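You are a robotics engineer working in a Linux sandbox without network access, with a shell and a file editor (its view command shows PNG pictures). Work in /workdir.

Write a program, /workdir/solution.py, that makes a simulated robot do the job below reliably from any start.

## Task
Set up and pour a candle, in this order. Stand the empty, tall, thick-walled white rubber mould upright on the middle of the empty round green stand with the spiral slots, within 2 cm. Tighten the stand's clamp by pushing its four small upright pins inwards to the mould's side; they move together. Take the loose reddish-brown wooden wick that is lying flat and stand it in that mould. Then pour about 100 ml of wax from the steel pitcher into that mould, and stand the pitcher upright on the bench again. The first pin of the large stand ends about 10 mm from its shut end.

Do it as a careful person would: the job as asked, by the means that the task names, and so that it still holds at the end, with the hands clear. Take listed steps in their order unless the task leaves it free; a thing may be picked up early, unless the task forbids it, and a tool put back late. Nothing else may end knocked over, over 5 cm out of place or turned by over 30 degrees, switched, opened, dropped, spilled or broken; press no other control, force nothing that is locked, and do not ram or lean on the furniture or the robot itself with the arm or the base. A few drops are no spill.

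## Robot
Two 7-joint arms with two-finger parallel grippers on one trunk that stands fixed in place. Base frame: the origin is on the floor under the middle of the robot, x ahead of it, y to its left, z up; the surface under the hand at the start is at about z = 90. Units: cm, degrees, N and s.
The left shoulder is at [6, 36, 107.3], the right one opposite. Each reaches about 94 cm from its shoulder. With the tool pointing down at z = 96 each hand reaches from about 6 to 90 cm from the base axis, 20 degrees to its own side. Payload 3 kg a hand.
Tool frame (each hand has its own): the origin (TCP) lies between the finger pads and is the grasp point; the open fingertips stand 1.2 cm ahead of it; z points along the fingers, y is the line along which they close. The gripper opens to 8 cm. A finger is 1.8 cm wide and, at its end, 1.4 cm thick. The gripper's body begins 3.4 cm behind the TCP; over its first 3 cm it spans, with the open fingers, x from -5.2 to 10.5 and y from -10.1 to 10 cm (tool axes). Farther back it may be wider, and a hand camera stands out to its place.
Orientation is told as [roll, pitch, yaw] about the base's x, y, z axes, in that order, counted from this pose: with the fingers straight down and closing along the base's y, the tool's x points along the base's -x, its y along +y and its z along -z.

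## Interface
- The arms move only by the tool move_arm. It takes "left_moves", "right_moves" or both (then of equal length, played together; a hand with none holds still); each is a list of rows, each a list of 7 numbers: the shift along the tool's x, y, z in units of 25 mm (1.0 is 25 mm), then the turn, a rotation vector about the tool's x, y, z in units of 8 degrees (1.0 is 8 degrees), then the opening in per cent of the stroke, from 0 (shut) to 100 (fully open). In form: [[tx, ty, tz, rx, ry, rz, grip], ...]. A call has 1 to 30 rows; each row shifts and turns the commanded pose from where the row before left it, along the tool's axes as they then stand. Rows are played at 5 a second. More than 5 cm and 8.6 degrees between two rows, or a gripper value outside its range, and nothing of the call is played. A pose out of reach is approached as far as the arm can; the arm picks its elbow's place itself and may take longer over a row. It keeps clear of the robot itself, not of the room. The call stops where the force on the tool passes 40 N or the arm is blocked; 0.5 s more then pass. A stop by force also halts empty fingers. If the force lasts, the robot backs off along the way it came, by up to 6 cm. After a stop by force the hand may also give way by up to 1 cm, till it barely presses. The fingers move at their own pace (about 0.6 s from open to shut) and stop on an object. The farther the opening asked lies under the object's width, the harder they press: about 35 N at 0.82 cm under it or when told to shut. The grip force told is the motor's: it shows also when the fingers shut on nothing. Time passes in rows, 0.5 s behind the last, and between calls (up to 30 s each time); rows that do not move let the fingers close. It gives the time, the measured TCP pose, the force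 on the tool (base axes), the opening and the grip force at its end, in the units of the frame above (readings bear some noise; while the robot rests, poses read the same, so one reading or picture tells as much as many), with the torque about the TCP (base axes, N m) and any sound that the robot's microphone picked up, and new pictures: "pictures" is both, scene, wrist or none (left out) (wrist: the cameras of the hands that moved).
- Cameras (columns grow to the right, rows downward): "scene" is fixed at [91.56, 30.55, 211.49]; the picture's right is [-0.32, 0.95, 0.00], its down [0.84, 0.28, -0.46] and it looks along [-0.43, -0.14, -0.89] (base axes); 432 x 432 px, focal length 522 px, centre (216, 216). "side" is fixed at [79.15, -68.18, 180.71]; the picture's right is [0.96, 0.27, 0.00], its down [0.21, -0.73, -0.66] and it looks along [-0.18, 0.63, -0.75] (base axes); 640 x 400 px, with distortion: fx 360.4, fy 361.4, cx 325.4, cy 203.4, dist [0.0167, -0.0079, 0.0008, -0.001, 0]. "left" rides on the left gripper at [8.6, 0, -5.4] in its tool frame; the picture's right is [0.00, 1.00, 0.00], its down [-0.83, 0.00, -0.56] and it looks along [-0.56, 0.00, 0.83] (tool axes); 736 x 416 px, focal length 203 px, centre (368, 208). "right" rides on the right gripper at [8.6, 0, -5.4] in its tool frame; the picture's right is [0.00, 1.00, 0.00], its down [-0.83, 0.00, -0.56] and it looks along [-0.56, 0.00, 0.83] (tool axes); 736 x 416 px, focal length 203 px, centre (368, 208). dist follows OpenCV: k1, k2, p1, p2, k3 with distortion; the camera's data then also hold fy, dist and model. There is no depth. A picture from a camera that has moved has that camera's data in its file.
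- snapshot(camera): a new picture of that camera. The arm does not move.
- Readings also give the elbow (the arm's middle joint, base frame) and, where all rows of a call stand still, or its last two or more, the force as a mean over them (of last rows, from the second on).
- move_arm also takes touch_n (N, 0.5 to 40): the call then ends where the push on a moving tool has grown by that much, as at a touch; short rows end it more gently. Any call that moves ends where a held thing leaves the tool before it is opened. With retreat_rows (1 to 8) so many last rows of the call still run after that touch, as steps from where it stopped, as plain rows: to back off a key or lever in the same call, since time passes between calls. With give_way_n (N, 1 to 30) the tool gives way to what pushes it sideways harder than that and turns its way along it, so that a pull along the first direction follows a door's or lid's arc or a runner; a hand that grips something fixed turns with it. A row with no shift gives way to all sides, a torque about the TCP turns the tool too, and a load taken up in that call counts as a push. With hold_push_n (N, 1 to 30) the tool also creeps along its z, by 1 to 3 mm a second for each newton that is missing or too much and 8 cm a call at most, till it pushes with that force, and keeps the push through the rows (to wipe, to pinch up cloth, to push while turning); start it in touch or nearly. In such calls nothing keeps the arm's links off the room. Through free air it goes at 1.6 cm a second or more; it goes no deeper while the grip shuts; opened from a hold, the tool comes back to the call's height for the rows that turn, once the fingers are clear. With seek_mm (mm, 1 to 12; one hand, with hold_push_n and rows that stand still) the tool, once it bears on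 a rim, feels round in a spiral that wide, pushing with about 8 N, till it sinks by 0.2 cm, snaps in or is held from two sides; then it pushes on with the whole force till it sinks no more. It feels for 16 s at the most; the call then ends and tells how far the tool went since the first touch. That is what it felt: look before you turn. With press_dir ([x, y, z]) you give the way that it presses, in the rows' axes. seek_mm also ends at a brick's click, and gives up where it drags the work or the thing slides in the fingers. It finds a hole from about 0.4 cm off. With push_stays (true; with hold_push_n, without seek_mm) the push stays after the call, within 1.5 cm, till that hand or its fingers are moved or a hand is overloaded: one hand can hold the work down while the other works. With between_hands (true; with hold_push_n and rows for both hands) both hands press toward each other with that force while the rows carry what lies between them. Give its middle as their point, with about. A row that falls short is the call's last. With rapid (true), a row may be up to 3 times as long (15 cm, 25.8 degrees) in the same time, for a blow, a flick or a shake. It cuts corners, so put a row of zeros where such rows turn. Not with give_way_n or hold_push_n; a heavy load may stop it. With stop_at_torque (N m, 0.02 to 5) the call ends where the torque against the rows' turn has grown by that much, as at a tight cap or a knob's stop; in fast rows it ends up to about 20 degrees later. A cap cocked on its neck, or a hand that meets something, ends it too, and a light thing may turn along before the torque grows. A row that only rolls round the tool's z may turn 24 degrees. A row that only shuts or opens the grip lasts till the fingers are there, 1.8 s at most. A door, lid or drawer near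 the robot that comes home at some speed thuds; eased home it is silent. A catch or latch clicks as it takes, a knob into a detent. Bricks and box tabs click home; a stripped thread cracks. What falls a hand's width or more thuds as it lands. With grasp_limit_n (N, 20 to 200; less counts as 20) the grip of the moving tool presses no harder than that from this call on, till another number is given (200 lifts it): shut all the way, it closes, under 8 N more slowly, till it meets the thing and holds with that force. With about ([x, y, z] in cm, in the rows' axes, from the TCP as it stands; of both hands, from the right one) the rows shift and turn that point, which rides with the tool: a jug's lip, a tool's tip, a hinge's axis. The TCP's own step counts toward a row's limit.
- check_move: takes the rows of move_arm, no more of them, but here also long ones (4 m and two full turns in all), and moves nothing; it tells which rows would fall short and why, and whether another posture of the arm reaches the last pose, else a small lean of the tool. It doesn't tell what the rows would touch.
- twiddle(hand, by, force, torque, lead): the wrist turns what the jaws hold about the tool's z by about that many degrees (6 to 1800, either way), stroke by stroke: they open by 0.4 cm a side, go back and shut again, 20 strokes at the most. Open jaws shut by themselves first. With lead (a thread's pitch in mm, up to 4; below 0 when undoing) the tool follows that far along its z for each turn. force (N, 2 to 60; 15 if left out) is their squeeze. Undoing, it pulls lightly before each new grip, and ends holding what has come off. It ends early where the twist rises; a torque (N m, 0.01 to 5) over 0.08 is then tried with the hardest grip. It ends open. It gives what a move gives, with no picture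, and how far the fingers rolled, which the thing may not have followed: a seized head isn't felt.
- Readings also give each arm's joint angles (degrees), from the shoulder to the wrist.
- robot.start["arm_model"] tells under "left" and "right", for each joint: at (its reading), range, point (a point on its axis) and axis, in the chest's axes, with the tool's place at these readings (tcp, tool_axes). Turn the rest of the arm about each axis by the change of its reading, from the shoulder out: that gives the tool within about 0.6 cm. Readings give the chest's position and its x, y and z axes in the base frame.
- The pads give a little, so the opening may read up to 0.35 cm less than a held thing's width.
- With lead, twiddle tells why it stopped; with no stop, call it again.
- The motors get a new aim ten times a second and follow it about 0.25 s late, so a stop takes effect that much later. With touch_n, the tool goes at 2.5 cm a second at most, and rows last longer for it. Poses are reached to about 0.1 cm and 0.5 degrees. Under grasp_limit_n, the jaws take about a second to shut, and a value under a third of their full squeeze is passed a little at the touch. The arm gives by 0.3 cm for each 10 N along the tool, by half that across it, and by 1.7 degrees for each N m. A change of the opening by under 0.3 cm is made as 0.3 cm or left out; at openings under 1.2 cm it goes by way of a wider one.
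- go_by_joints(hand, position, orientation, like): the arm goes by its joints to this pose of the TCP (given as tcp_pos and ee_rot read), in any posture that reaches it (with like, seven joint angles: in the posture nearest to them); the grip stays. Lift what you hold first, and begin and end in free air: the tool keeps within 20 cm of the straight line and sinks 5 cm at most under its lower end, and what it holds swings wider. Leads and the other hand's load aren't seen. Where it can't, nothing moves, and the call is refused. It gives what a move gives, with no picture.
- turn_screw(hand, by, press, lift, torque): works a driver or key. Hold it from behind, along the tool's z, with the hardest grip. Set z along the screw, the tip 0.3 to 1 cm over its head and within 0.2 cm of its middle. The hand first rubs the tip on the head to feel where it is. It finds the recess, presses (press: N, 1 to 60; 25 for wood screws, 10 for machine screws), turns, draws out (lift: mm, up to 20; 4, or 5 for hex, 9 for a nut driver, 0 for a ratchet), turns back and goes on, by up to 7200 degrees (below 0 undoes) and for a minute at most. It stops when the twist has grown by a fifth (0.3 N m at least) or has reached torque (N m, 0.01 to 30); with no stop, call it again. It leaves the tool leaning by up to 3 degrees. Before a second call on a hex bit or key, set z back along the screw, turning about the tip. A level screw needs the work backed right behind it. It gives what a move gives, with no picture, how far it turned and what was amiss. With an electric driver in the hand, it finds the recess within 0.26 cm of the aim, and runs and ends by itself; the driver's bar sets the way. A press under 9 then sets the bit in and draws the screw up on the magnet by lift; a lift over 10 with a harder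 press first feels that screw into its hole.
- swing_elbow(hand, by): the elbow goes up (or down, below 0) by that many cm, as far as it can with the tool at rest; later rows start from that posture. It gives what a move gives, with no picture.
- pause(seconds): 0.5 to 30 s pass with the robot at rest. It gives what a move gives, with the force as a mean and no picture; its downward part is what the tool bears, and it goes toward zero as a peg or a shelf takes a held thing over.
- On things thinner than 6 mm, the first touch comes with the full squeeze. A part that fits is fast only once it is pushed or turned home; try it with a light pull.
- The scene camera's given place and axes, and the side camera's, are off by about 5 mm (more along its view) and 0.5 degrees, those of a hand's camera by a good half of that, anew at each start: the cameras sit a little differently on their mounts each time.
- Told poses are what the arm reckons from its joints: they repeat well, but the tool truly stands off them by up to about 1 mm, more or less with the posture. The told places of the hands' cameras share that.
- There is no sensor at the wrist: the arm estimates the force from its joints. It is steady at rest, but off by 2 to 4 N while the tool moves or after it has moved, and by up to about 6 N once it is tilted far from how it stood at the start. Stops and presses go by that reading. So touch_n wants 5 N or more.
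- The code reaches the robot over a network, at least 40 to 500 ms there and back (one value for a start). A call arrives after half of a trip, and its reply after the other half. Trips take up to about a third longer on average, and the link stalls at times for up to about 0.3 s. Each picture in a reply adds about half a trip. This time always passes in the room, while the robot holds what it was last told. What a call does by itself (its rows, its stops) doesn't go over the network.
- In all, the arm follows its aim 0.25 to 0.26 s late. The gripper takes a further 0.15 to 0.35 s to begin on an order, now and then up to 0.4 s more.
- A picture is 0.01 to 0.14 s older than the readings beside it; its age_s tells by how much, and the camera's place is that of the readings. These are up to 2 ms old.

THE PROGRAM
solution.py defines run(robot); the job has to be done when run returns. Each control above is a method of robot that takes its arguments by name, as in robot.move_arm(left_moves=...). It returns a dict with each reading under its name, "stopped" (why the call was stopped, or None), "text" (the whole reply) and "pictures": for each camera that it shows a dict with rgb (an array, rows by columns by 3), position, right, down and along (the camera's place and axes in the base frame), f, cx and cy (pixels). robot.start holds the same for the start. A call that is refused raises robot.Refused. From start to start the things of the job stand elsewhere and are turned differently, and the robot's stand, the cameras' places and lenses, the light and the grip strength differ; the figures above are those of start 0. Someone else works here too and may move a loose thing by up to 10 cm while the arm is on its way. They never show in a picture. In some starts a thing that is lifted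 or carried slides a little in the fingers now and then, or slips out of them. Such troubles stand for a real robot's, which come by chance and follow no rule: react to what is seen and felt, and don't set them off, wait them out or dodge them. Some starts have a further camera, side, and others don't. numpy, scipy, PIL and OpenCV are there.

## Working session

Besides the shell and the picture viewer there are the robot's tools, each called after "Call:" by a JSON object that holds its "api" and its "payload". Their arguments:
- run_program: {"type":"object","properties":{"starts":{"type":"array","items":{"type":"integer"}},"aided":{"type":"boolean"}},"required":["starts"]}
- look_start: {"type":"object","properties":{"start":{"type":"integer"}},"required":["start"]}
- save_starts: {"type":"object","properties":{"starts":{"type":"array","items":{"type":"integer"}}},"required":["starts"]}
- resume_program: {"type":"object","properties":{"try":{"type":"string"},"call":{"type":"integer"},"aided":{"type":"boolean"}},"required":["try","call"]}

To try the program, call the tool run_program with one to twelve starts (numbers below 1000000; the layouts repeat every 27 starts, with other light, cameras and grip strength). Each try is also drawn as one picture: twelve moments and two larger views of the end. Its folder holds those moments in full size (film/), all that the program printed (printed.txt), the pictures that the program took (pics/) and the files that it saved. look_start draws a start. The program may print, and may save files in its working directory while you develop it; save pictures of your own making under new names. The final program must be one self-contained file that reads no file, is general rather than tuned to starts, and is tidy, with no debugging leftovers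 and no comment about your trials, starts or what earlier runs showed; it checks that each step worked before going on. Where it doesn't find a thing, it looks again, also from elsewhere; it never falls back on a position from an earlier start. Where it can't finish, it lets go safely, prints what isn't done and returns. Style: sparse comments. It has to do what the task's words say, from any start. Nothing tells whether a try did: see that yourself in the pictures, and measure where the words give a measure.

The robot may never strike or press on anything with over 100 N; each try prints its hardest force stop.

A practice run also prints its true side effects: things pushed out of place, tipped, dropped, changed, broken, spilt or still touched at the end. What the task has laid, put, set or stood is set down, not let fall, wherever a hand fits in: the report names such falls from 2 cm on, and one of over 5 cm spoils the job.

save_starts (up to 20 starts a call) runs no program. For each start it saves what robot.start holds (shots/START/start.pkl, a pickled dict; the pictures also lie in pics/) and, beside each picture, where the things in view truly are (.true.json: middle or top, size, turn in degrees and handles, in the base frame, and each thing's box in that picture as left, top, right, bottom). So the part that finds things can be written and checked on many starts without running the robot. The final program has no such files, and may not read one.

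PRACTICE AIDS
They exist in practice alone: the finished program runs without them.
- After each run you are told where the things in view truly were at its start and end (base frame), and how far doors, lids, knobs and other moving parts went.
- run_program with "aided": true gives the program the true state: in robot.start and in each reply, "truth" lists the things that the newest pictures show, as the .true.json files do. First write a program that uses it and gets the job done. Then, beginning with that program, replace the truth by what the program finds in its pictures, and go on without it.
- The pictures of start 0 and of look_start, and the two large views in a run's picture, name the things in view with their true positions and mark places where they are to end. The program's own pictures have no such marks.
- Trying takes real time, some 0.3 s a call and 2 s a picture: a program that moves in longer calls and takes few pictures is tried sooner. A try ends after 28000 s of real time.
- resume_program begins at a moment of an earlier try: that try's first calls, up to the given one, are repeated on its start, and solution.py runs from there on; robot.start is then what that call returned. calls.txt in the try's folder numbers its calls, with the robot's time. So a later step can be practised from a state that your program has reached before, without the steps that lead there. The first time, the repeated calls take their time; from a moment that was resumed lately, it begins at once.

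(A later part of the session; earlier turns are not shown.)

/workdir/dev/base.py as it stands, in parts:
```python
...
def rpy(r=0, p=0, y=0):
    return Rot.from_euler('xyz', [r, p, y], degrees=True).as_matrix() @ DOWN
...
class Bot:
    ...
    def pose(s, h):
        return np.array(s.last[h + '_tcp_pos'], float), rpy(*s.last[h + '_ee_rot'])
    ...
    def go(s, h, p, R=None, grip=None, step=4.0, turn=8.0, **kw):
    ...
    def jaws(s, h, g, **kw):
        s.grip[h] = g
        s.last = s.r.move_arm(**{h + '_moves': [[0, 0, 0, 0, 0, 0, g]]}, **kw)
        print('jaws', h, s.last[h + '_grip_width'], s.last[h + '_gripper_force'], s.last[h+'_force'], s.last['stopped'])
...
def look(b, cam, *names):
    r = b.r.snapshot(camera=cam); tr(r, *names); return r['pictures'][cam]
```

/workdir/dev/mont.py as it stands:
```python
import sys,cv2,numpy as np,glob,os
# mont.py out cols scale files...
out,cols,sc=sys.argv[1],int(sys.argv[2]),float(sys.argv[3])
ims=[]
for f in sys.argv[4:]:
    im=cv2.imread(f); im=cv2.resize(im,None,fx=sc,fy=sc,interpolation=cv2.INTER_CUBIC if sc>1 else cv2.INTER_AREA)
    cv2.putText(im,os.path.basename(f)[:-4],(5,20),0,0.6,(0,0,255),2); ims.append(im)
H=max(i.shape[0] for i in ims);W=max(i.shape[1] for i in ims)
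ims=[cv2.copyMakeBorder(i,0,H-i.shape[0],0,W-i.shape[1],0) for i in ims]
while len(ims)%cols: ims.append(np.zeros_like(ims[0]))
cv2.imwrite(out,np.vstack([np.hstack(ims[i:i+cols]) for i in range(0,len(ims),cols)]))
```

Call:
{"api": "run_program", "payload": {"starts": [0], "aided": true}}

```text
start 0: the program ran to its end; ended at 20 s after 23 calls; force stops 0; side effects: none; picture: runs/004_start0/film.png
truly, at the start (base frame, cm): spare candle mould middle [60.6, -15.2, 93.5], turned 174.0 degrees; large centring stand top [50.0, 10.0, 91.5], turned -95.0 degrees; first pin of the large stand middle [50.0, 4.3, 91.9], slid to -0.5 (shut -0.6, open 1.9); spare wooden wick middle [40.0, 2.4, 90.4], turned 0.0 degrees; steel pouring pitcher middle [41.4, 45.1, 96.0], turned -75.0 degrees; bench casting area top [68.5, 10.0, 90.0], turned -90.0 degrees; thank-you card middle [60.5, 37.5, 90.0], turned -96.0 degrees; third pin of the large stand middle [50.0, 15.6, 91.9], slid to -0.5 (shut -0.6, open 1.9); small candle middle [73.8, 29.7, 93.3], turned 10.0 degrees; small flat lid mould middle [67.3, 22.0, 90.5], turned -90.0 degrees; second pin of the large stand middle [55.6, 9.9, 91.9], slid to -0.5 (shut -0.6, open 1.9); large stand spiral plate middle [50.0, 9.9, 91.2], turned to -14.0 degrees (shut -14.0, open 51.0); ink pad middle [59.9, 50.5, 90.7], turned -90.0 degrees; fourth pin of the large stand middle [44.4, 10.0, 91.9], slid to -0.5 (shut -0.6, open 1.9); large centring stand middle [50.0, 10.0, 90.4], turned -90.0 degrees; wick bar middle [84.5, 33.4, 98.7], turned -91.0 degrees
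truly, at the end (base frame, cm): spare candle mould middle [50.0, 2.6, 95.1], turned -179.0 degrees; large centring stand top [50.0, 10.1, 91.5], turned -63.0 degrees; first pin of the large stand middle [50.0, 5.6, 91.9], slid to 0.66 (shut -0.6, open 1.9); spare wooden wick middle [40.0, 2.4, 90.4], turned 0.0 degrees; steel pouring pitcher middle [41.4, 45.1, 96.0], turned -75.0 degrees; bench casting area top [68.5, 10.0, 90.0], turned -90.0 degrees; second pin of the large stand middle [54.5, 10.0, 91.9], slid to 0.66 (shut -0.6, open 1.9); fourth pin of the large stand middle [45.5, 10.1, 91.9], slid to 0.66 (shut -0.6, open 1.9); large stand spiral plate middle [50.1, 10.0, 91.2], turned to 18.4 degrees (shut -14.0, open 51.0); large centring stand middle [50.0, 10.1, 90.4], turned -90.0 degrees; third pin of the large stand middle [50.0, 14.5, 91.9], slid to 0.66 (shut -0.6, open 1.9); flat pot lid middle [66.8, 10.5, 90.3], turned -90.0 degrees; flat disc casting middle [70.2, -0.9, 91.2], turned -90.0 degrees; large flat lid mould middle [70.2, -0.9, 90.7], turned -90.0 degrees; small flat lid mould middle [67.3, 22.0, 90.5], turned -90.0 degrees; knobbed disc casting middle [75.6, 13.2, 92.2], turned -66.0 degrees
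truly, parts that move: first pin of the large stand slides from -6 (shut) to 19 (open) mm: -5 at the start, -5 to 6.6 on the way, 6.6 at the end; third pin of the large stand slides from -6 (shut) to 19 (open) mm: -5 at the start, -5 to 6.6 on the way, 6.6 at the end; second pin of the large stand slides from -6 (shut) to 19 (open) mm: -5 at the start, -5 to 6.6 on the way, 6.6 at the end; large stand spiral plate turns from -14 (shut) to 51 (open) degrees: -14 at the start, -14 to 18.4 on the way, 18.4 at the end; fourth pin of the large stand slides from -6 (shut) to 19 (open) mm: -5 at the start, -5 to 6.6 on the way, 6.6 at the end; ink pad lid turns from 0 (shut) to 180 (open) degrees: 180 at the start, 180 to 180 on the way, 180 at the end; vibrating plate slides from -2 (shut) to 5 (open) mm: 0 at the start, 0 to 0 on the way, 0 at the end; vibrator switch turns from 0 (shut) to 50 (open) degrees: -0 at the start, -0 to -0 on the way, -0 at the end
ees; no clear posture reaches the last pose from here; it does with the tool turned by [21.0, 0.0, -21.0] degrees about the base axes)', 'truth': [{'name': 'spare candle mould', 'centre': [50.0, 2.6, 95.1], 'size': [8.6, 8.6, 7.0], 'yaw': -179.0, 'tilt': 29, 'foot_top_z': [89.7, 100.5]}, {'name': 'large centring stand', 'top': [50.0, 10.1, 91.5], 'size': [6.6, 6.6], 'yaw': -63.0}, {'name': 'first pin of the large stand', 'centre': [50.0, 5.6, 91.9], 'moves': 'slides', 'axis': [0.01, 1.0, 0.0], 'now': 0.66, 'shut_open': [-0.6, 1.9]}, {'name': 'spare wooden wick', 'centre': [40.0, 2.4, 90.4], 'size': [1.9, 1.5, 12.7], 'yaw': 0.0, 'tilt': 93, 'foot_top_z': [89.3, 91.5]}, {'name': 'steel pouring pitcher', 'centre': [41.4, 45.1, 96.0], 'size': [14.3, 9.4, 12.0], 'yaw': -75.0, 'tilt': 0, 'foot_top_z': [90.0, 102.0], 'handles':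 [[39.7, 51.5, 97.5]]}, {'name': 'bench casting area', 'top': [68.5, 10.0, 90.0], 'size': [80.0, 77.0], 'yaw': -90.0}, {'name': 'second pin of the large stand', 'centre': [54.5, 10.0, 91.9], 'moves': 'slides', 'axis': [-1.0, 0.01, 0.0], 'now': 0.66, 'shut_open': [-0.6, 1.9]}, {'name': 'fourth pin of the large stand', 'centre': [45.5, 10.1, 91.9], 'moves': 'slides', 'axis': [1.0, -0.01, 0.0], 'now': 0.66, 'shut_open': [-0.6, 1.9]}, {'name': 'large stand spiral plate', 'centre': [50.1, 10.0, 91.2], 'handles': [[56.6, 6.4, 91.2]], 'moves': 'turns', 'axis': [0.0, 0.0, 1.0], 'pivot': [50.0, 10.1, 90.0], 'now': 18.4, 'shut_open': [-14.0, 51.0]}, {'name': 'large centring stand', 'centre': [50.0, 10.1, 90.4], 'size': [13.7, 13.7, 0.8], 'yaw': -90.0, 'tilt': 0, 'foot_top_z': [90.0, 90.8]}, {'name': 'third pin of the large stand', 'centre': [50.0, 14.5, 91.9], 'moves': 'slides', 'axis': [-0.01, -1.0, 0.0], 'now': 0.66, 'shut_open': [-0.6, 1.9]}, {'name': 'flat pot lid', 'centre': [66.8, 10.5, 90.3], 'size': [8.5, 8.5, 0.6], 'yaw': -90.0, 'tilt': 0, 'foot_top_z': [90.0, 90.6]}, {'name': 'flat disc casting', 'centre': [70.2, -0.9, 91.2], 'size': [7.8, 7.8, 0.5], 'yaw': -90.0, 'tilt': 0, 'foot_top_z': [90.9, 91.5]}, {'name': 'large flat lid mould', 'centre': [70.2, -0.9, 90.7], 'size': [10.9, 10.9, 1.5], 'yaw': -90.0, 'tilt': 0, 'foot_top_z': [90.0, 91.5]}, {'name': 'small flat lid mould', 'centre': [67.3, 22.0, 90.5], 'size': [9.7, 9.7, 1.1], 'yaw': -90.0, 'tilt': 0, 'foot_top_z': [90.0, 91.1]}, {'name': 'knobbed disc casting', 'centre': [75.6, 13.2, 92.2], 'size': [6.9, 6.9, 2.6], 'yaw': -66.0, 'tilt': 0, 'foot_top_z': [90.9, 93.5]}], 'pictures': {}}
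```

```bash
cd /workdir; cut -c1-420 runs/004_start0/printed.txt; python3 dev/mont.py view/a.png 2 1 $(ls runs/004_start0/pics/*.png | tail -8)
```

```text
go left t 1.2 [ 50  40 120] err [-0.06  0.02 -0.02] 0.22 F [0.2, 0.3, -0.1] w 7.99 [-1.8, -21.7, -2.9, 122.4, -0.9, 79.1, -4.4]
go right t 3.2 [ 60.6  -19.13 103.  ] err [ 0.07 -0.03 -0.05] 0.1 F [0.0, -0.2, -0.4] w 3.63 [14.9, 6.5, 2.2, 116.8, -0.2, 56.7, 17.2]
   T {'name': 'spare candle mould', 'centre': [60.4, -16.5, 93.5], 'yaw': 174.0, 'tilt': 0, 'foot_top_z': [90.0, 97.0]}
go right t 7.1 [ 60.6  -19.13  95.3 ] err [-0.05 -0.05  0.04] 0.1 F [0.1, 1.5, 1.1] w 3.63 [14.9, 12.1, 2.3, 121.4, -0.6, 46.3, 17.5]
jaws right 0.89 35.3 [-1.6, -0.1, 0.9] None
   T {'name': 'spare candle mould', 'centre': [60.5, -23.0, 93.5], 'yaw': -178.0, 'tilt': 0, 'foot_top_z': [90.0, 97.0]}
go right t 10.0 [ 60.6  -19.13  99.5 ] err [ 0.06 -0.05  0.01] 0.32 F [0.0, 0.7, -2.9] w 0.89 [14.8, 8.7, 2.4, 119.2, -0.2, 51.8, 17.3]
   T {'name': 'spare candle mould', 'centre': [60.6, -23.0, 97.6], 'yaw': -178.0, 'tilt': 0, 'foot_top_z': [94.1, 101.1]}
time: 11.3
left_tcp_pos: [49.94, 40.03, 119.99]
left_ee_rot: [0.0, 0.0, 0.0]
left_force: [0.7, 1.5, -0.5]
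left_mean force: [0.72, 1.56, -0.5]
left_moment: [-0.02, 0.17, -0.04]
left_grip_width: 7.99
left_gripper_force: 0.1
left_joint angles: [-1.8, -21.6, -2.8, 122.3, -1.1, 79.2, -4.3]
left_elbow: [2.02, 36.29, 139.69]
right_tcp_pos: [60.66, -19.18, 99.48]
right_ee_rot: [0.2, -0.1, 0.0]
right_force: [0.2, 0.4, -3.0]
right_mean force: [0.07, 0.46, -3.01]
right_moment: [-0.04, 0.22, 0.17]
right_grip_width: 0.89
right_gripper_force: 34.8
right_joint angles: [14.8, 8.8, 2.4, 119.2, -0.2, 51.8, 17.3]
right_elbow: [18.39, -32.38, 137.31]
chest position: [0.0, -0.0, 107.3]
chest axes: [[1.0, 0.0, 0.0], [0.0, 1.0, 0.0], [0.0, 0.0, 1.0]]
go right t 13.9 [50.    6.07 99.5 ] err [-0.02  0.   -0.2 ] 0.1 F [0.7, -0.3, -3.2] w 0.89 [31.3, 15.1, 13.2, 111.0, -4.2, 54.0, 46.6]
   T {'name': 'spare candle mould', 'centre': [49.9, 2.3, 97.4], 'yaw': -178.0, 'tilt': 1, 'foot_top_z': [93.9, 100.9]}
STOP stopped in row 6 (right hand): the force on the tool changed by as much as was asked; the commanded pose now lies on the row's line, as far along as the tool got
go right t 16.0 [50.    6.07 96.3 ] err [-0.04  0.06  1.46] 0.0 F [-0.3, 1.5, -2.5] w 0.89 [31.4, 16.3, 13.2, 111.8, -4.6, 52.1, 46.8]
   T {'name': 'spare candle mould', 'centre': [49.9, 2.3, 95.8], 'yaw': -178.0, 'tilt': 1, 'foot_top_z': [92.3, 99.4]}
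time: 16.0
left_tcp_pos: [49.96, 40.0, 119.99]
left_ee_rot: [0.0, 0.0, 0.0]
left_force: [0.3, 1.5, 0.6]
left_moment: [-0.03, 0.08, -0.06]
left_grip_width: 7.99
left_gripper_force: 0.0
left_joint angles: [-1.8, -21.6, -2.8, 122.3, -1.0, 79.2, -4.3]
left_elbow: [2.02, 36.29, 139.69]
right_tcp_pos: [49.96, 6.13, 97.76]
right_ee_rot: [0.2, -0.1, 0.0]
right_force: [-0.3, 1.5, -2.5]
right_moment: [-0.24, -0.05, 0.01]
right_grip_width: 0.89
right_gripper_force: 34.8
right_joint angles: [31.4, 16.3, 13.2, 111.8, -4.6, 52.1, 46.8]
right_elbow: [19.23, -25.81, 135.39]
right joints allow a turn about the tool's z of: [70.0, -280.0]
chest position: [0.01, -0.0, 107.3]
chest axes: [[1.0, 0.0, -0.0001], [0.0, 1.0, 0.0], [0.0001, 0.0, 1.0]]
stopped in row 6 (right hand): the force on the tool changed by as much as was asked; the commanded pose now lies on the row's line, as far along as the tool got
jaws right 3.2 0.9 [-0.1, 1.3, -0.1] None
   T {'name': 'spare candle mould', 'centre': [49.9, 2.2, 94.9], 'yaw': -179.0, 'tilt': 23, 'foot_top_z': [89.9, 100.0]}
go right t 19.3 [ 50.     6.07 106.  ] err [0.02 0.11 0.03] 0.14 F [0.2, 1.2, -0.9] w 3.2 [30.9, 11.2, 13.7, 106.0, -2.9, 62.8, 45.8]
   T {'name': 'spare candle mould', 'centre': [50.0, 2.6, 95.1], 'yaw': -179.0, 'tilt': 29, 'foot_top_z': [89.7, 100.5]}
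   T {'name': 'large centring stand', 'top': [50.0, 10.1, 91.5], 'yaw': -63.0}
   T {'name': 'first pin of the large stand', 'centre': [50.0, 5.6, 91.9], 'now': 0.66}
   T {'name': 'large centring stand', 'centre': [50.0, 10.1, 90.4], 'yaw': -90.0, 'tilt': 0, 'foot_top_z': [90.0, 90.8]}
-90 {'stopped': None, 'text': 'every row is in reach', 'every row is in reach': '', 'truth': [{'name': 'spare candle mould', 'centre': [50.0, 2.6, 95.1], 'size': [8.6, 8.6, 7.0], 'yaw': -179.0, 'tilt': 29, 'foot_top_z': [89.7, 100.5]}, {'name': 'large centring stand', 'top': [50.0, 10.1, 91.5], 'size': [6.6, 6.6], 'yaw': -63.0}, {'name': 'first pin of the large stand', 'centre': [50.0, 5.6, 91.9], 'moves': 'slides', 
-70 {'stopped': None, 'text': 'every row is in reach', 'every row is in reach': '', 'truth': [{'name': 'spare candle mould', 'centre': [50.0, 2.6, 95.1], 'size': [8.6, 8.6, 7.0], 'yaw': -179.0, 'tilt': 29, 'foot_top_z': [89.7, 100.5]}, {'name': 'large centring stand', 'top': [50.0, 10.1, 91.5], 'size': [6.6, 6.6], 'yaw': -63.0}, {'name': 'first pin of the large stand', 'centre': [50.0, 5.6, 91.9], 'moves': 'slides', 
-50 {'stopped': None, 'text': 'every row is in reach', 'every row is in reach': '', 'truth': [{'name': 'spare candle mould', 'centre': [50.0, 2.6, 95.1], 'size': [8.6, 8.6, 7.0], 'yaw': -179.0, 'tilt': 29, 'foot_top_z': [89.7, 100.5]}, {'name': 'large centring stand', 'top': [50.0, 10.1, 91.5], 'size': [6.6, 6.6], 'yaw': -63.0}, {'name': 'first pin of the large stand', 'centre': [50.0, 5.6, 91.9], 'moves': 'slides', 
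180 {'stopped': None, 'text': 'every row is in reach', 'every row is in reach': '', 'truth': [{'name': 'spare candle mould', 'centre': [50.0, 2.6, 95.1], 'size': [8.6, 8.6, 7.0], 'yaw': -179.0, 'tilt': 29, 'foot_top_z': [89.7, 100.5]}, {'name': 'large centring stand', 'top': [50.0, 10.1, 91.5], 'size': [6.6, 6.6], 'yaw': -63.0}, {'name': 'first pin of the large stand', 'centre': [50.0, 5.6, 91.9], 'moves': 'slides', 
0 {'stopped': None, 'text': 'right hand would fall short: row 2, 3 (row 2: the arm is stretched; short by 0.2 cm and 16.0 degrees; no clear posture reaches the last pose from here; it does with the tool turned by [21.0, 0.0, -21.0] degrees about the base axes)', 'right hand would fall short': 'row 2, 3 (row 2: the arm is stretched; short by 0.2 cm and 16.0 degrees; no clear posture reaches the last pose from here; it
```

View /workdir/view/a.png

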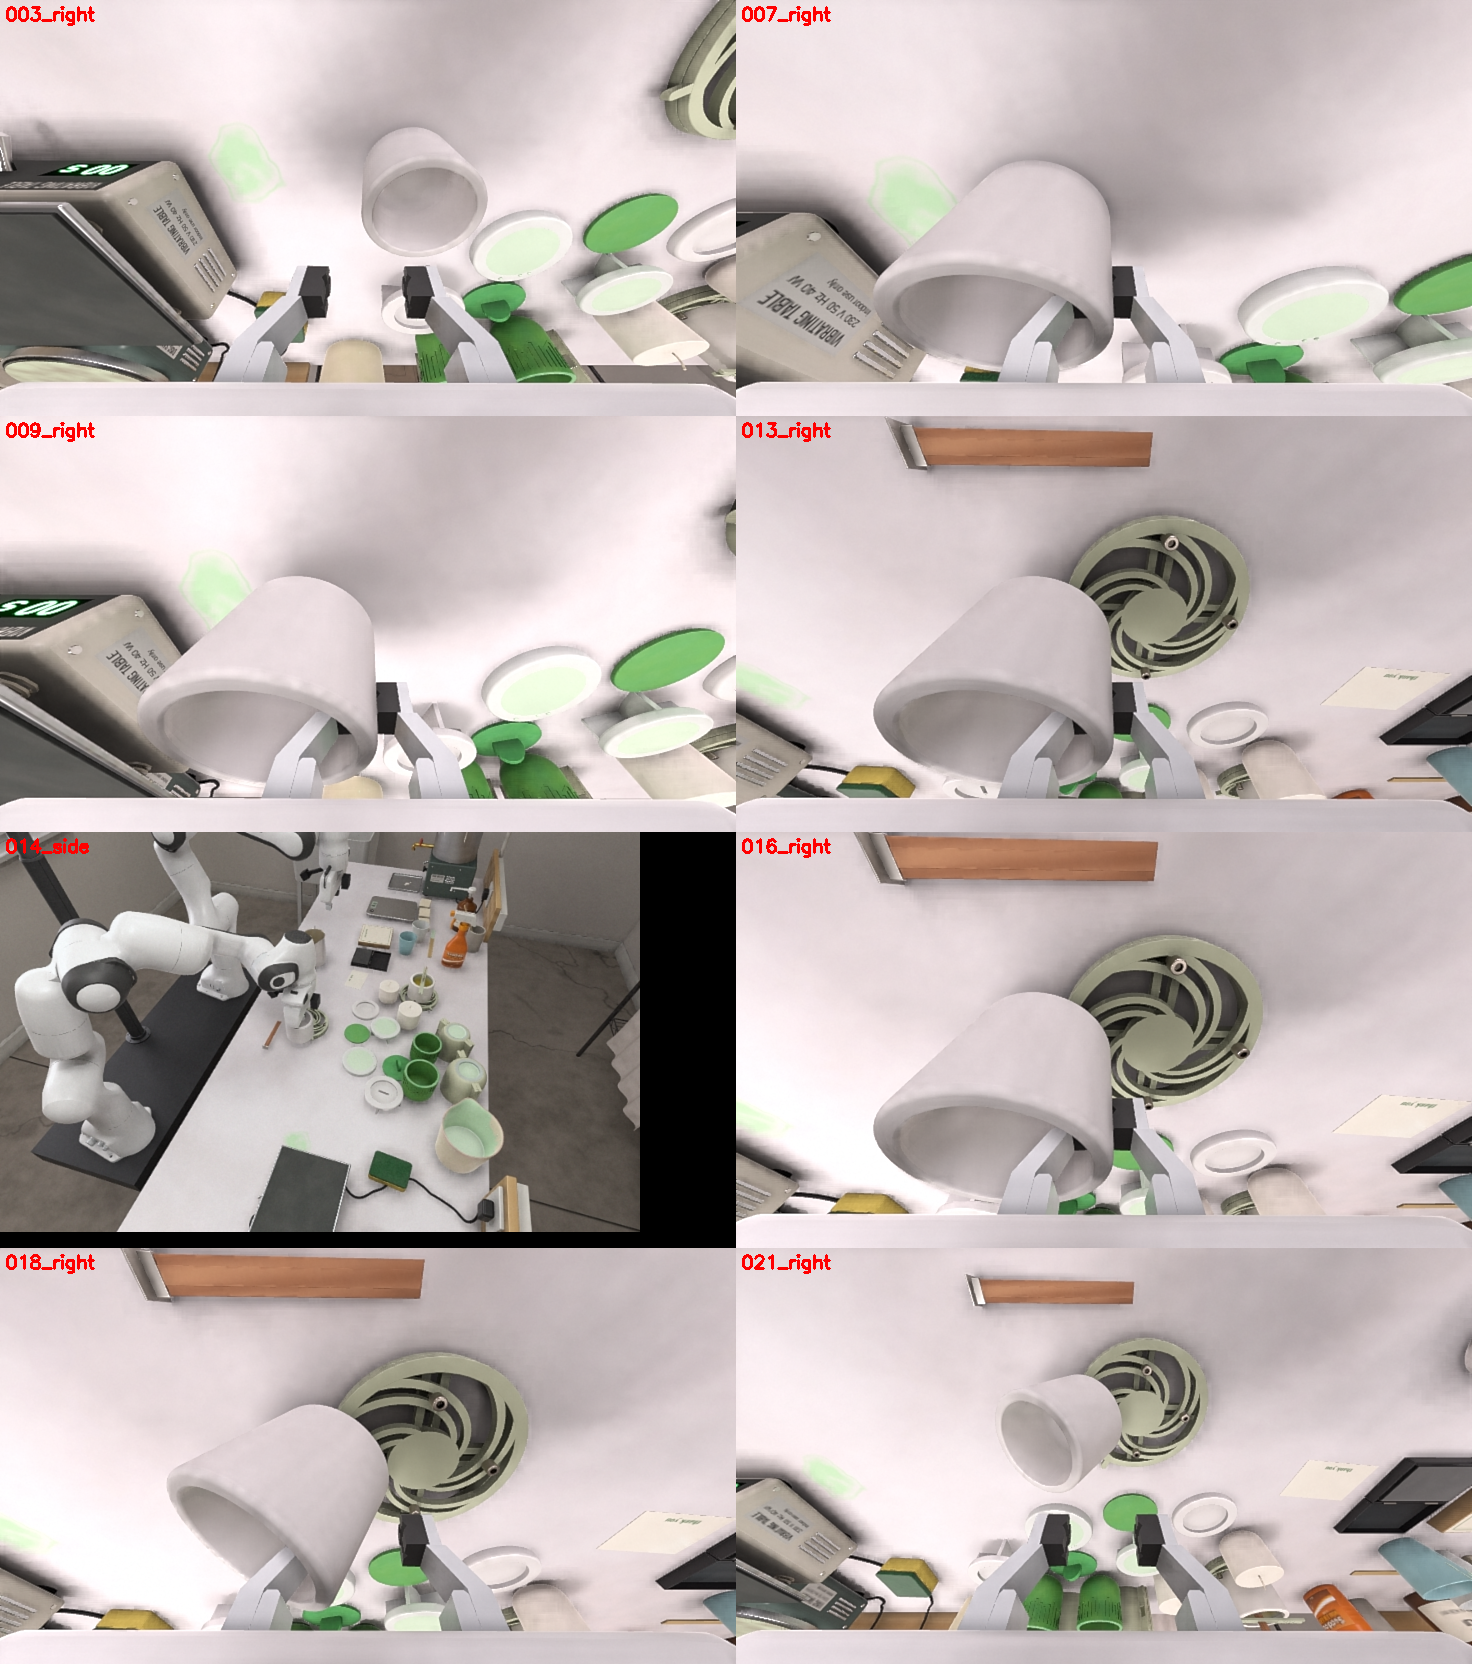

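```bash
cd /workdir; cat >> dev/base.py <<'E'
def thing(b, cam, name):
    r = b.r.snapshot(camera=cam)
    for t in r['truth']:
        if t['name'] == name and 'centre' in t: return t
def settle(b, h, name, f):
    for i in range(6):
        t = thing(b, h, name); p, R = f(t)
        if np.linalg.norm(b.pose(h)[0] - p) < 0.25: return t
        b.go(h, p, R)
    return t
E
cat dev/base.py > solution.py; cat >> solution.py <<'E'
def run(robot):
    b = Bot(robot)
    S = np.array([50, 10.0])
    b.go('left', [50, 40, 120], rpy())
    b.grip['right'] = 45
    t = settle(b, 'right', 'spare candle mould', lambda t: (np.array([t['centre'][0], t['centre'][1]-3.93, 101]), rpy()))
    M = t['centre']
    b.go('right', [M[0], M[1]-3.93, 95.5], step=2, touch_n=8)
    b.jaws('right', 0); look(b, 'right', 'spare candle')
    b.go('right', [M[0], M[1]-3.93, 99.5], step=2); look(b, 'right', 'spare candle')
    b.go('right', [S[0], S[1]-3.93, 99.5], step=3); look(b, 'right', 'spare candle')
    r = b.go('right', [S[0], S[1]-3.93, 96.3], step=0.3, touch_n=6); look(b, 'right', 'spare candle')
    b.jaws('right', 40); look(b, 'right', 'spare candle')
    b.go('right', [S[0], S[1]-3.93, 106], step=2); look(b, 'right', 'spare candle', 'large cent', 'first pin')
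    b.grip['right'] = 0
    R = rpy(0, -45, -90)
    print(R)
    R = rpy(0, 45, -90)
    print(R)
    b.go('right', [50, 0, 106], R)
    b.go('right', [50, 1, 93.4], R, step=2, touch_n=6);  look(b, 'right', 'spare candle', 'large cent', 'first pin')
    for y in np.arange(2, 5.1, 0.25):
        r = b.go('right', [50, y, 93.4], R, step=0.25, touch_n=8);  look(b, 'right', 'spare candle', 'large cent', 'first pin')
        if r['stopped']: break
    b.go('right', [50, 0, 95], R, step=2)
    b.go('right', [50, -5, 108], R, step=2);look(b, 'right', 'spare candle', 'large cent', 'first pin')
E
```

```text
(no output)
```

Call:
{"api": "run_program", "payload": {"starts": [0], "aided": true}}

```text
start 0: the program ran to its end; ended at 48 s after 49 calls; force stops 0; side effects: none; picture: runs/005_start0/film.png
truly, at the start (base frame, cm): spare candle mould middle [60.6, -15.2, 93.5], turned 174.0 degrees; large centring stand top [50.0, 10.0, 91.5], turned -95.0 degrees; first pin of the large stand middle [50.0, 4.3, 91.9], slid to -0.5 (shut -0.6, open 1.9); spare wooden wick middle [40.0, 2.4, 90.4], turned 0.0 degrees; steel pouring pitcher middle [41.4, 45.1, 96.0], turned -75.0 degrees; bench casting area top [68.5, 10.0, 90.0], turned -90.0 degrees; thank-you card middle [60.5, 37.5, 90.0], turned -96.0 degrees; third pin of the large stand middle [50.0, 15.6, 91.9], slid to -0.5 (shut -0.6, open 1.9); small candle middle [73.8, 29.7, 93.3], turned 10.0 degrees; small flat lid mould middle [67.3, 22.0, 90.5], turned -90.0 degrees; second pin of the large stand middle [55.6, 9.9, 91.9], slid to -0.5 (shut -0.6, open 1.9); large stand spiral plate middle [50.0, 9.9, 91.2], turned to -14.0 degrees (shut -14.0, open 51.0); ink pad middle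 [59.9, 50.5, 90.7], turned -90.0 degrees; fourth pin of the large stand middle [44.4, 10.0, 91.9], slid to -0.5 (shut -0.6, open 1.9); large centring stand middle [50.0, 10.0, 90.4], turned -90.0 degrees; wick bar middle [84.5, 33.4, 98.7], turned -91.0 degrees
truly, at the end (base frame, cm): spare candle mould middle [50.0, 10.8, 95.0], turned -164.0 degrees; large centring stand top [50.1, 10.9, 91.5], turned -73.0 degrees; first pin of the large stand middle [50.1, 6.1, 91.9], slid to 0.29 (shut -0.6, open 1.9); spare wooden wick middle [40.0, 2.4, 90.4], turned 0.0 degrees; steel pouring pitcher middle [41.4, 45.1, 96.0], turned -75.0 degrees; bench casting area top [68.5, 10.0, 90.0], turned -90.0 degrees; second pin of the large stand middle [54.9, 10.9, 91.9], slid to 0.29 (shut -0.6, open 1.9); large stand spiral plate middle [50.2, 10.9, 91.2], turned to 8.2 degrees (shut -14.0, open 51.0); fourth pin of the large stand middle [45.2, 10.9, 91.9], slid to 0.29 (shut -0.6, open 1.9); large centring stand middle [50.1, 10.9, 90.4], turned -90.0 degrees; third pin of the large stand middle [50.1, 15.8, 91.9], slid to 0.29 (shut -0.6, open 1.9); flat disc casting middle [70.2, -0.9, 91.2], turned -90.0 degrees; large flat lid mould middle [70.2, -0.9, 90.7], turned -90.0 degrees; flat pot lid middle [66.8, 10.5, 90.3], turned -90.0 degrees; thank-you card middle [60.5, 37.5, 90.0], turned -96.0 degrees; ink pad middle [59.9, 50.5, 90.7], turned -90.0 degrees
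truly, parts that move: first pin of the large stand slides from -6 (shut) to 19 (open) mm: -5 at the start, -5 to 2.9 on the way, 2.9 at the end; third pin of the large stand slides from -6 (shut) to 19 (open) mm: -5 at the start, -5 to 2.9 on the way, 2.9 at the end; second pin of the large stand slides from -6 (shut) to 19 (open) mm: -5 at the start, -5 to 2.9 on the way, 2.9 at the end; large stand spiral plate turns from -14 (shut) to 51 (open) degrees: -14 at the start, -14 to 8.2 on the way, 8.2 at the end; fourth pin of the large stand slides from -6 (shut) to 19 (open) mm: -5 at the start, -5 to 2.9 on the way, 2.9 at the end; ink pad lid turns from 0 (shut) to 180 (open) degrees: 180 at the start, 180 to 180 on the way, 180 at the end; vibrating plate slides from -2 (shut) to 5 (open) mm: 0 at the start, 0 to 0 on the way, 0 at the end; vibrator switch turns from 0 (shut) to 50 (open) degrees: -0 at the start, -0 to -0 on the way, -0 at the end
, 'yaw': -75.0}
   T {'name': 'first pin of the large stand', 'centre': [50.0, 5.3, 91.9], 'now': 0.24}
   T {'name': 'large centring stand', 'centre': [50.1, 10.2, 90.4], 'yaw': -90.0, 'tilt': 0, 'foot_top_z': [90.0, 90.8]}
go right t 41.7 [50.   4.5 93.4] err [ 0.   -0.06  0.07] 0.58 F [0.7, 0.6, 0.0] w 0.0 [25.5, 14.7, 13.9, 127.0, 77.8, 30.8, 60.9]
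   T {'name': 'spare candle mould', 'centre': [50.0, 10.2, 95.0], 'yaw': -164.0, 'tilt': 0, 'foot_top_z': [91.5, 98.5]}
   T {'name': 'large centring stand', 'top': [50.1, 10.4, 91.5], 'yaw': -75.0}
   T {'name': 'first pin of the large stand', 'centre': [50.1, 5.5, 91.9], 'now': 0.24}
   T {'name': 'large centring stand', 'centre': [50.1, 10.4, 90.4], 'yaw': -90.0, 'tilt': 0, 'foot_top_z': [90.0, 90.8]}
go right t 42.9 [50.    4.75 93.4 ] err [ 0.03 -0.01  0.04] 0.22 F [0.7, 1.9, 1.4] w 0.0 [25.6, 15.1, 13.8, 126.5, 76.7, 31.4, 61.9]
   T {'name': 'spare candle mould', 'centre': [50.0, 10.5, 95.0], 'yaw': -164.0, 'tilt': 0, 'foot_top_z': [91.5, 98.5]}
   T {'name': 'large centring stand', 'top': [50.1, 10.7, 91.5], 'yaw': -74.0}
   T {'name': 'first pin of the large stand', 'centre': [50.1, 5.8, 91.9], 'now': 0.27}
   T {'name': 'large centring stand', 'centre': [50.1, 10.7, 90.4], 'yaw': -90.0, 'tilt': 0, 'foot_top_z': [90.0, 90.8]}
go right t 44.1 [50.   5.  93.4] err [-0.02 -0.01  0.02] 0.2 F [-0.1, 0.2, 4.3] w 0.0 [25.8, 15.3, 13.9, 126.3, 76.8, 31.1, 61.9]
   T {'name': 'spare candle mould', 'centre': [50.0, 10.8, 95.0], 'yaw': -164.0, 'tilt': 0, 'foot_top_z': [91.5, 98.5]}
   T {'name': 'large centring stand', 'top': [50.1, 10.9, 91.5], 'yaw': -73.0}
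   T {'name': 'first pin of the large stand', 'centre': [50.1, 6.1, 91.9], 'now': 0.29}
   T {'name': 'large centring stand', 'centre': [50.1, 10.9, 90.4], 'yaw': -90.0, 'tilt': 0, 'foot_top_z': [90.0, 90.8]}
go right t 45.5 [50  0 95] err [-0.07  0.09 -0.16] 0.2 F [0.5, 3.3, -1.0] w 0.0 [22.5, 9.4, 11.9, 131.8, 75.0, 35.5, 60.8]
go right t 47.8 [ 50  -5 108] err [ 0.12 -0.08 -0.03] 0.41 F [0.3, 2.6, -0.1] w 0.0 [18.3, -8.3, 7.9, 134.0, 59.5, 48.6, 77.4]
   T {'name': 'spare candle mould', 'centre': [50.0, 10.8, 95.0], 'yaw': -164.0, 'tilt': 0, 'foot_top_z': [91.5, 98.5]}
   T {'name': 'large centring stand', 'top': [50.1, 10.9, 91.5], 'yaw': -73.0}
   T {'name': 'first pin of the large stand', 'centre': [50.1, 6.1, 91.9], 'now': 0.29}
   T {'name': 'large centring stand', 'centre': [50.1, 10.9, 90.4], 'yaw': -90.0, 'tilt': 0, 'foot_top_z': [90.0, 90.8]}
```

```bash
cd /workdir; cut -c1-220 runs/005_start0/printed.txt | grep -v "'top'"; F=($(ls runs/005_start0/pics/*_right.png)); echo ${#F[@]}; python3 dev/mont.py view/a.png 2 1 ${F[2]} ${F[5]} ${F[7]} ${F[10]} ${F[11]} ${F[16]} ${F[21]} ${F[-1]}
```

```text
go left t 1.2 [ 50  40 120] err [-0.06  0.02 -0.02] 0.22 F [0.2, 0.3, -0.1] w 7.99 [-1.8, -21.7, -2.9, 122.4, -0.9, 79.1, -4.4]
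go right t 3.6 [ 60.6  -19.13 101.  ] err [ 0.02 -0.03  0.03] 0.14 F [0.0, 0.8, -1.6] w 3.63 [14.9, 7.7, 2.3, 118.2, -0.3, 54.0, 17.3]
go right t 6.7 [ 60.6  -19.13  95.5 ] err [ 0.01 -0.01 -0.03] 0.1 F [0.6, 1.8, -0.3] w 3.63 [14.9, 12.1, 2.3, 121.2, -0.6, 46.6, 17.7]
jaws right 0.86 35.1 [0.2, 2.5, -0.2] None
   T {'name': 'spare candle mould', 'centre': [60.5, -15.3, 93.5], 'yaw': 175.0, 'tilt': 0, 'foot_top_z': [90.0, 97.0]}
go right t 9.3 [ 60.6  -19.13  99.5 ] err [-0.01 -0.02 -0.04] 0.22 F [0.4, 0.2, -3.3] w 0.86 [14.8, 8.7, 2.4, 119.3, -0.6, 51.9, 17.6]
   T {'name': 'spare candle mould', 'centre': [60.5, -15.3, 97.5], 'yaw': 175.0, 'tilt': 0, 'foot_top_z': [93.9, 101.0]}
go right t 12.2 [50.    6.07 99.5 ] err [0.02 0.02 0.02] 0.14 F [1.2, 1.3, -2.8] w 0.86 [31.3, 15.1, 13.3, 110.7, -4.4, 54.7, 46.8]
   T {'name': 'spare candle mould', 'centre': [49.9, 9.9, 97.5], 'yaw': 175.0, 'tilt': 0, 'foot_top_z': [94.0, 101.0]}
STOP stopped in row 11 (right hand): the force on the tool changed by as much as was asked; the commanded pose now lies on the row's line, as far along as the tool got
go right t 15.3 [50.    6.07 96.3 ] err [ 0.   -0.02  0.68] 0.45 F [-0.4, 0.7, -2.3] w 0.86 [31.3, 16.9, 13.2, 112.3, -4.8, 51.0, 46.8]
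   T {'name': 'spare candle mould', 'centre': [49.9, 9.9, 95.0], 'yaw': 175.0, 'tilt': 0, 'foot_top_z': [91.5, 98.5]}
jaws right 3.17 0.1 [-0.8, 0.8, -0.4] None
   T {'name': 'spare candle mould', 'centre': [49.9, 9.9, 95.0], 'yaw': 175.0, 'tilt': 0, 'foot_top_z': [91.5, 98.5]}
go right t 18.7 [ 50.     6.07 106.  ] err [-0.02  0.1   0.  ] 0.1 F [0.3, 1.4, -0.9] w 3.17 [30.8, 11.2, 13.8, 106.1, -2.9, 62.7, 45.7]
   T {'name': 'spare candle mould', 'centre': [49.9, 9.9, 95.0], 'yaw': 175.0, 'tilt': 0, 'foot_top_z': [91.5, 98.5]}
   T {'name': 'first pin of the large stand', 'centre': [50.0, 4.4, 91.9], 'now': -0.5}
   T {'name': 'large centring stand', 'centre': [50.1, 10.0, 90.4], 'yaw': -90.0, 'tilt': 0, 'foot_top_z': [90.0, 90.8]}
[[-1.66533454e-16  1.00000000e+00  1.11022302e-16]
 [ 7.07106781e-01  1.66533454e-16 -7.07106781e-01]
 [-7.07106781e-01  0.00000000e+00 -7.07106781e-01]]
[[-1.66533454e-16  1.00000000e+00 -1.11022302e-16]
 [ 7.07106781e-01  1.66533454e-16  7.07106781e-01]
 [ 7.07106781e-01  0.00000000e+00 -7.07106781e-01]]
go right t 22.4 [ 50   0 106] err [ 0.01 -0.06 -0.01] 0.44 F [1.9, 4.1, -2.0] w 0.0 [22.4, -2.8, 10.2, 131.0, 61.8, 42.6, 78.4]
go right t 28.0 [50.   1.  93.4] err [-0.03  0.05  0.04] 0.1 F [1.4, 2.6, 0.7] w 0.0 [23.3, 12.0, 12.2, 130.5, 76.9, 34.1, 59.1]
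   T {'name': 'spare candle mould', 'centre': [49.9, 9.9, 95.0], 'yaw': 175.0, 'tilt': 0, 'foot_top_z': [91.5, 98.5]}
   T {'name': 'first pin of the large stand', 'centre': [50.0, 4.4, 91.9], 'now': -0.5}
   T {'name': 'large centring stand', 'centre': [50.1, 10.0, 90.4], 'yaw': -90.0, 'tilt': 0, 'foot_top_z': [90.0, 90.8]}
go right t 29.8 [50.   2.  93.4] err [-0.03  0.   -0.05] 0.21 F [0.1, 2.6, -0.5] w 0.0 [23.9, 12.9, 12.7, 129.5, 77.0, 33.3, 59.7]
   T {'name': 'spare candle mould', 'centre': [49.9, 9.9, 95.0], 'yaw': 175.0, 'tilt': 0, 'foot_top_z': [91.5, 98.5]}
   T {'name': 'first pin of the large stand', 'centre': [50.0, 4.4, 91.9], 'now': -0.5}
   T {'name': 'large centring stand', 'centre': [50.1, 10.0, 90.4], 'yaw': -90.0, 'tilt': 0, 'foot_top_z': [90.0, 90.8]}
go right t 31.1 [50.    2.25 93.4 ] err [ 0.   -0.04  0.04] 0.14 F [-0.2, 4.0, -1.4] w 0.0 [24.1, 12.9, 12.7, 129.3, 76.9, 33.2, 60.0]
   T {'name': 'spare candle mould', 'centre': [49.9, 9.9, 95.0], 'yaw': 175.0, 'tilt': 0, 'foot_top_z': [91.5, 98.5]}
   T {'name': 'first pin of the large stand', 'centre': [50.0, 4.4, 91.9], 'now': -0.5}
   T {'name': 'large centring stand', 'centre': [50.1, 10.0, 90.4], 'yaw': -90.0, 'tilt': 0, 'foot_top_z': [90.0, 90.8]}
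go right t 32.3 [50.   2.5 93.4] err [0.01 0.04 0.  ] 0.42 F [0.2, 2.1, -1.0] w 0.0 [24.2, 13.3, 13.0, 129.0, 77.6, 32.9, 59.9]
   T {'name': 'spare candle mould', 'centre': [49.9, 9.9, 95.0], 'yaw': 175.0, 'tilt': 0, 'foot_top_z': [91.5, 98.5]}
   T {'name': 'first pin of the large stand', 'centre': [50.0, 4.4, 91.9], 'now': -0.5}
   T {'name': 'large centring stand', 'centre': [50.1, 10.0, 90.4], 'yaw': -90.0, 'tilt': 0, 'foot_top_z': [90.0, 90.8]}
go right t 33.3 [50.    2.75 93.4 ] err [0.02 0.06 0.03] 0.31 F [-0.2, 1.4, -1.4] w 0.0 [24.4, 13.5, 13.0, 128.6, 76.7, 32.7, 60.5]
   T {'name': 'spare candle mould', 'centre': [49.9, 9.9, 95.0], 'yaw': 175.0, 'tilt': 0, 'foot_top_z': [91.5, 98.5]}
   T {'name': 'first pin of the large stand', 'centre': [50.0, 4.4, 91.9], 'now': -0.5}
   T {'name': 'large centring stand', 'centre': [50.1, 10.0, 90.4], 'yaw': -90.0, 'tilt': 0, 'foot_top_z': [90.0, 90.8]}
go right t 34.5 [50.   3.  93.4] err [-0.03 -0.01 -0.05] 0.14 F [0.9, 1.2, 1.3] w 0.0 [24.5, 13.7, 13.1, 128.5, 77.0, 32.5, 60.4]
   T {'name': 'spare candle mould', 'centre': [49.9, 9.9, 95.0], 'yaw': 175.0, 'tilt': 0, 'foot_top_z': [91.5, 98.5]}
   T {'name': 'first pin of the large stand', 'centre': [50.0, 4.4, 91.9], 'now': -0.5}
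   T {'name': 'large centring stand', 'centre': [50.1, 10.0, 90.4], 'yaw': -90.0, 'tilt': 0, 'foot_top_z': [90.0, 90.8]}
go right t 35.8 [50.    3.25 93.4 ] err [ 0.03 -0.03 -0.04] 0.42 F [0.9, 2.2, -0.6] w 0.0 [24.6, 13.9, 13.3, 128.2, 77.7, 32.4, 60.3]
   T {'name': 'spare candle mould', 'centre': [49.9, 9.9, 95.0], 'yaw': 175.0, 'tilt': 0, 'foot_top_z': [91.5, 98.5]}
   T {'name': 'first pin of the large stand', 'centre': [50.0, 4.4, 91.9], 'now': -0.5}
   T {'name': 'large centring stand', 'centre': [50.1, 10.0, 90.4], 'yaw': -90.0, 'tilt': 0, 'foot_top_z': [90.0, 90.8]}
go right t 37.0 [50.   3.5 93.4] err [ 0.06 -0.05  0.05] 0.38 F [1.4, 2.1, 0.4] w 0.0 [24.7, 14.0, 13.3, 127.9, 77.6, 32.2, 60.6]
   T {'name': 'spare candle mould', 'centre': [50.0, 9.9, 95.0], 'yaw': 178.0, 'tilt': 0, 'foot_top_z': [91.5, 98.5]}
   T {'name': 'first pin of the large stand', 'centre': [50.0, 4.5, 91.9], 'now': -0.39}
   T {'name': 'large centring stand', 'centre': [50.1, 10.1, 90.4], 'yaw': -90.0, 'tilt': 0, 'foot_top_z': [90.0, 90.8]}
go right t 38.2 [50.    3.75 93.4 ] err [-0.07  0.   -0.01] 0.22 F [1.3, 1.0, 0.8] w 0.0 [25.0, 14.2, 13.4, 127.7, 76.9, 32.1, 61.0]
   T {'name': 'spare candle mould', 'centre': [50.0, 9.9, 95.0], 'yaw': -174.0, 'tilt': 0, 'foot_top_z': [91.5, 98.5]}
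   T {'name': 'first pin of the large stand', 'centre': [50.0, 4.9, 91.9], 'now': -0.09}
   T {'name': 'large centring stand', 'centre': [50.1, 10.1, 90.4], 'yaw': -91.0, 'tilt': 0, 'foot_top_z': [90.0, 90.8]}
go right t 39.4 [50.   4.  93.4] err [ 0.02 -0.01 -0.03] 0.3 F [-0.5, 1.5, 1.0] w 0.0 [25.1, 14.5, 13.5, 127.3, 76.7, 31.9, 61.3]
   T {'name': 'spare candle mould', 'centre': [50.0, 9.9, 95.0], 'yaw': -167.0, 'tilt': 0, 'foot_top_z': [91.5, 98.5]}
   T {'name': 'first pin of the large stand', 'centre': [50.0, 5.1, 91.9], 'now': 0.14}
   T {'name': 'large centring stand', 'centre': [50.1, 10.1, 90.4], 'yaw': -90.0, 'tilt': 0, 'foot_top_z': [90.0, 90.8]}
go right t 40.7 [50.    4.25 93.4 ] err [-0.01  0.04  0.04] 0.26 F [-0.7, 2.3, 0.1] w 0.0 [25.4, 14.6, 13.7, 127.2, 77.2, 31.3, 61.6]
   T {'name': 'spare candle mould', 'centre': [50.0, 10.0, 95.0], 'yaw': -164.0, 'tilt': 0, 'foot_top_z': [91.5, 98.5]}
   T {'name': 'first pin of the large stand', 'centre': [50.0, 5.3, 91.9], 'now': 0.24}
   T {'name': 'large centring stand', 'centre': [50.1, 10.2, 90.4], 'yaw': -90.0, 'tilt': 0, 'foot_top_z': [90.0, 90.8]}
go right t 41.7 [50.   4.5 93.4] err [ 0.   -0.06  0.07] 0.58 F [0.7, 0.6, 0.0] w 0.0 [25.5, 14.7, 13.9, 127.0, 77.8, 30.8, 60.9]
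   T {'name': 'spare candle mould', 'centre': [50.0, 10.2, 95.0], 'yaw': -164.0, 'tilt': 0, 'foot_top_z': [91.5, 98.5]}
   T {'name': 'first pin of the large stand', 'centre': [50.1, 5.5, 91.9], 'now': 0.24}
   T {'name': 'large centring stand', 'centre': [50.1, 10.4, 90.4], 'yaw': -90.0, 'tilt': 0, 'foot_top_z': [90.0, 90.8]}
go right t 42.9 [50.    4.75 93.4 ] err [ 0.03 -0.01  0.04] 0.22 F [0.7, 1.9, 1.4] w 0.0 [25.6, 15.1, 13.8, 126.5, 76.7, 31.4, 61.9]
   T {'name': 'spare candle mould', 'centre': [50.0, 10.5, 95.0], 'yaw': -164.0, 'tilt': 0, 'foot_top_z': [91.5, 98.5]}
   T {'name': 'first pin of the large stand', 'centre': [50.1, 5.8, 91.9], 'now': 0.27}
   T {'name': 'large centring stand', 'centre': [50.1, 10.7, 90.4], 'yaw': -90.0, 'tilt': 0, 'foot_top_z': [90.0, 90.8]}
go right t 44.1 [50.   5.  93.4] err [-0.02 -0.01  0.02] 0.2 F [-0.1, 0.2, 4.3] w 0.0 [25.8, 15.3, 13.9, 126.3, 76.8, 31.1, 61.9]
   T {'name': 'spare candle mould', 'centre': [50.0, 10.8, 95.0], 'yaw': -164.0, 'tilt': 0, 'foot_top_z': [91.5, 98.5]}
   T {'name': 'first pin of the large stand', 'centre': [50.1, 6.1, 91.9], 'now': 0.29}
   T {'name': 'large centring stand', 'centre': [50.1, 10.9, 90.4], 'yaw': -90.0, 'tilt': 0, 'foot_top_z': [90.0, 90.8]}
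go right t 45.5 [50  0 95] err [-0.07  0.09 -0.16] 0.2 F [0.5, 3.3, -1.0] w 0.0 [22.5, 9.4, 11.9, 131.8, 75.0, 35.5, 60.8]
go right t 47.8 [ 50  -5 108] err [ 0.12 -0.08 -0.03] 0.41 F [0.3, 2.6, -0.1] w 0.0 [18.3, -8.3, 7.9, 134.0, 59.5, 48.6, 77.4]
   T {'name': 'spare candle mould', 'centre': [50.0, 10.8, 95.0], 'yaw': -164.0, 'tilt': 0, 'foot_top_z': [91.5, 98.5]}
   T {'name': 'first pin of the large stand', 'centre': [50.1, 6.1, 91.9], 'now': 0.29}
   T {'name': 'large centring stand', 'centre': [50.1, 10.9, 90.4], 'yaw': -90.0, 'tilt': 0, 'foot_top_z': [90.0, 90.8]}
24
```

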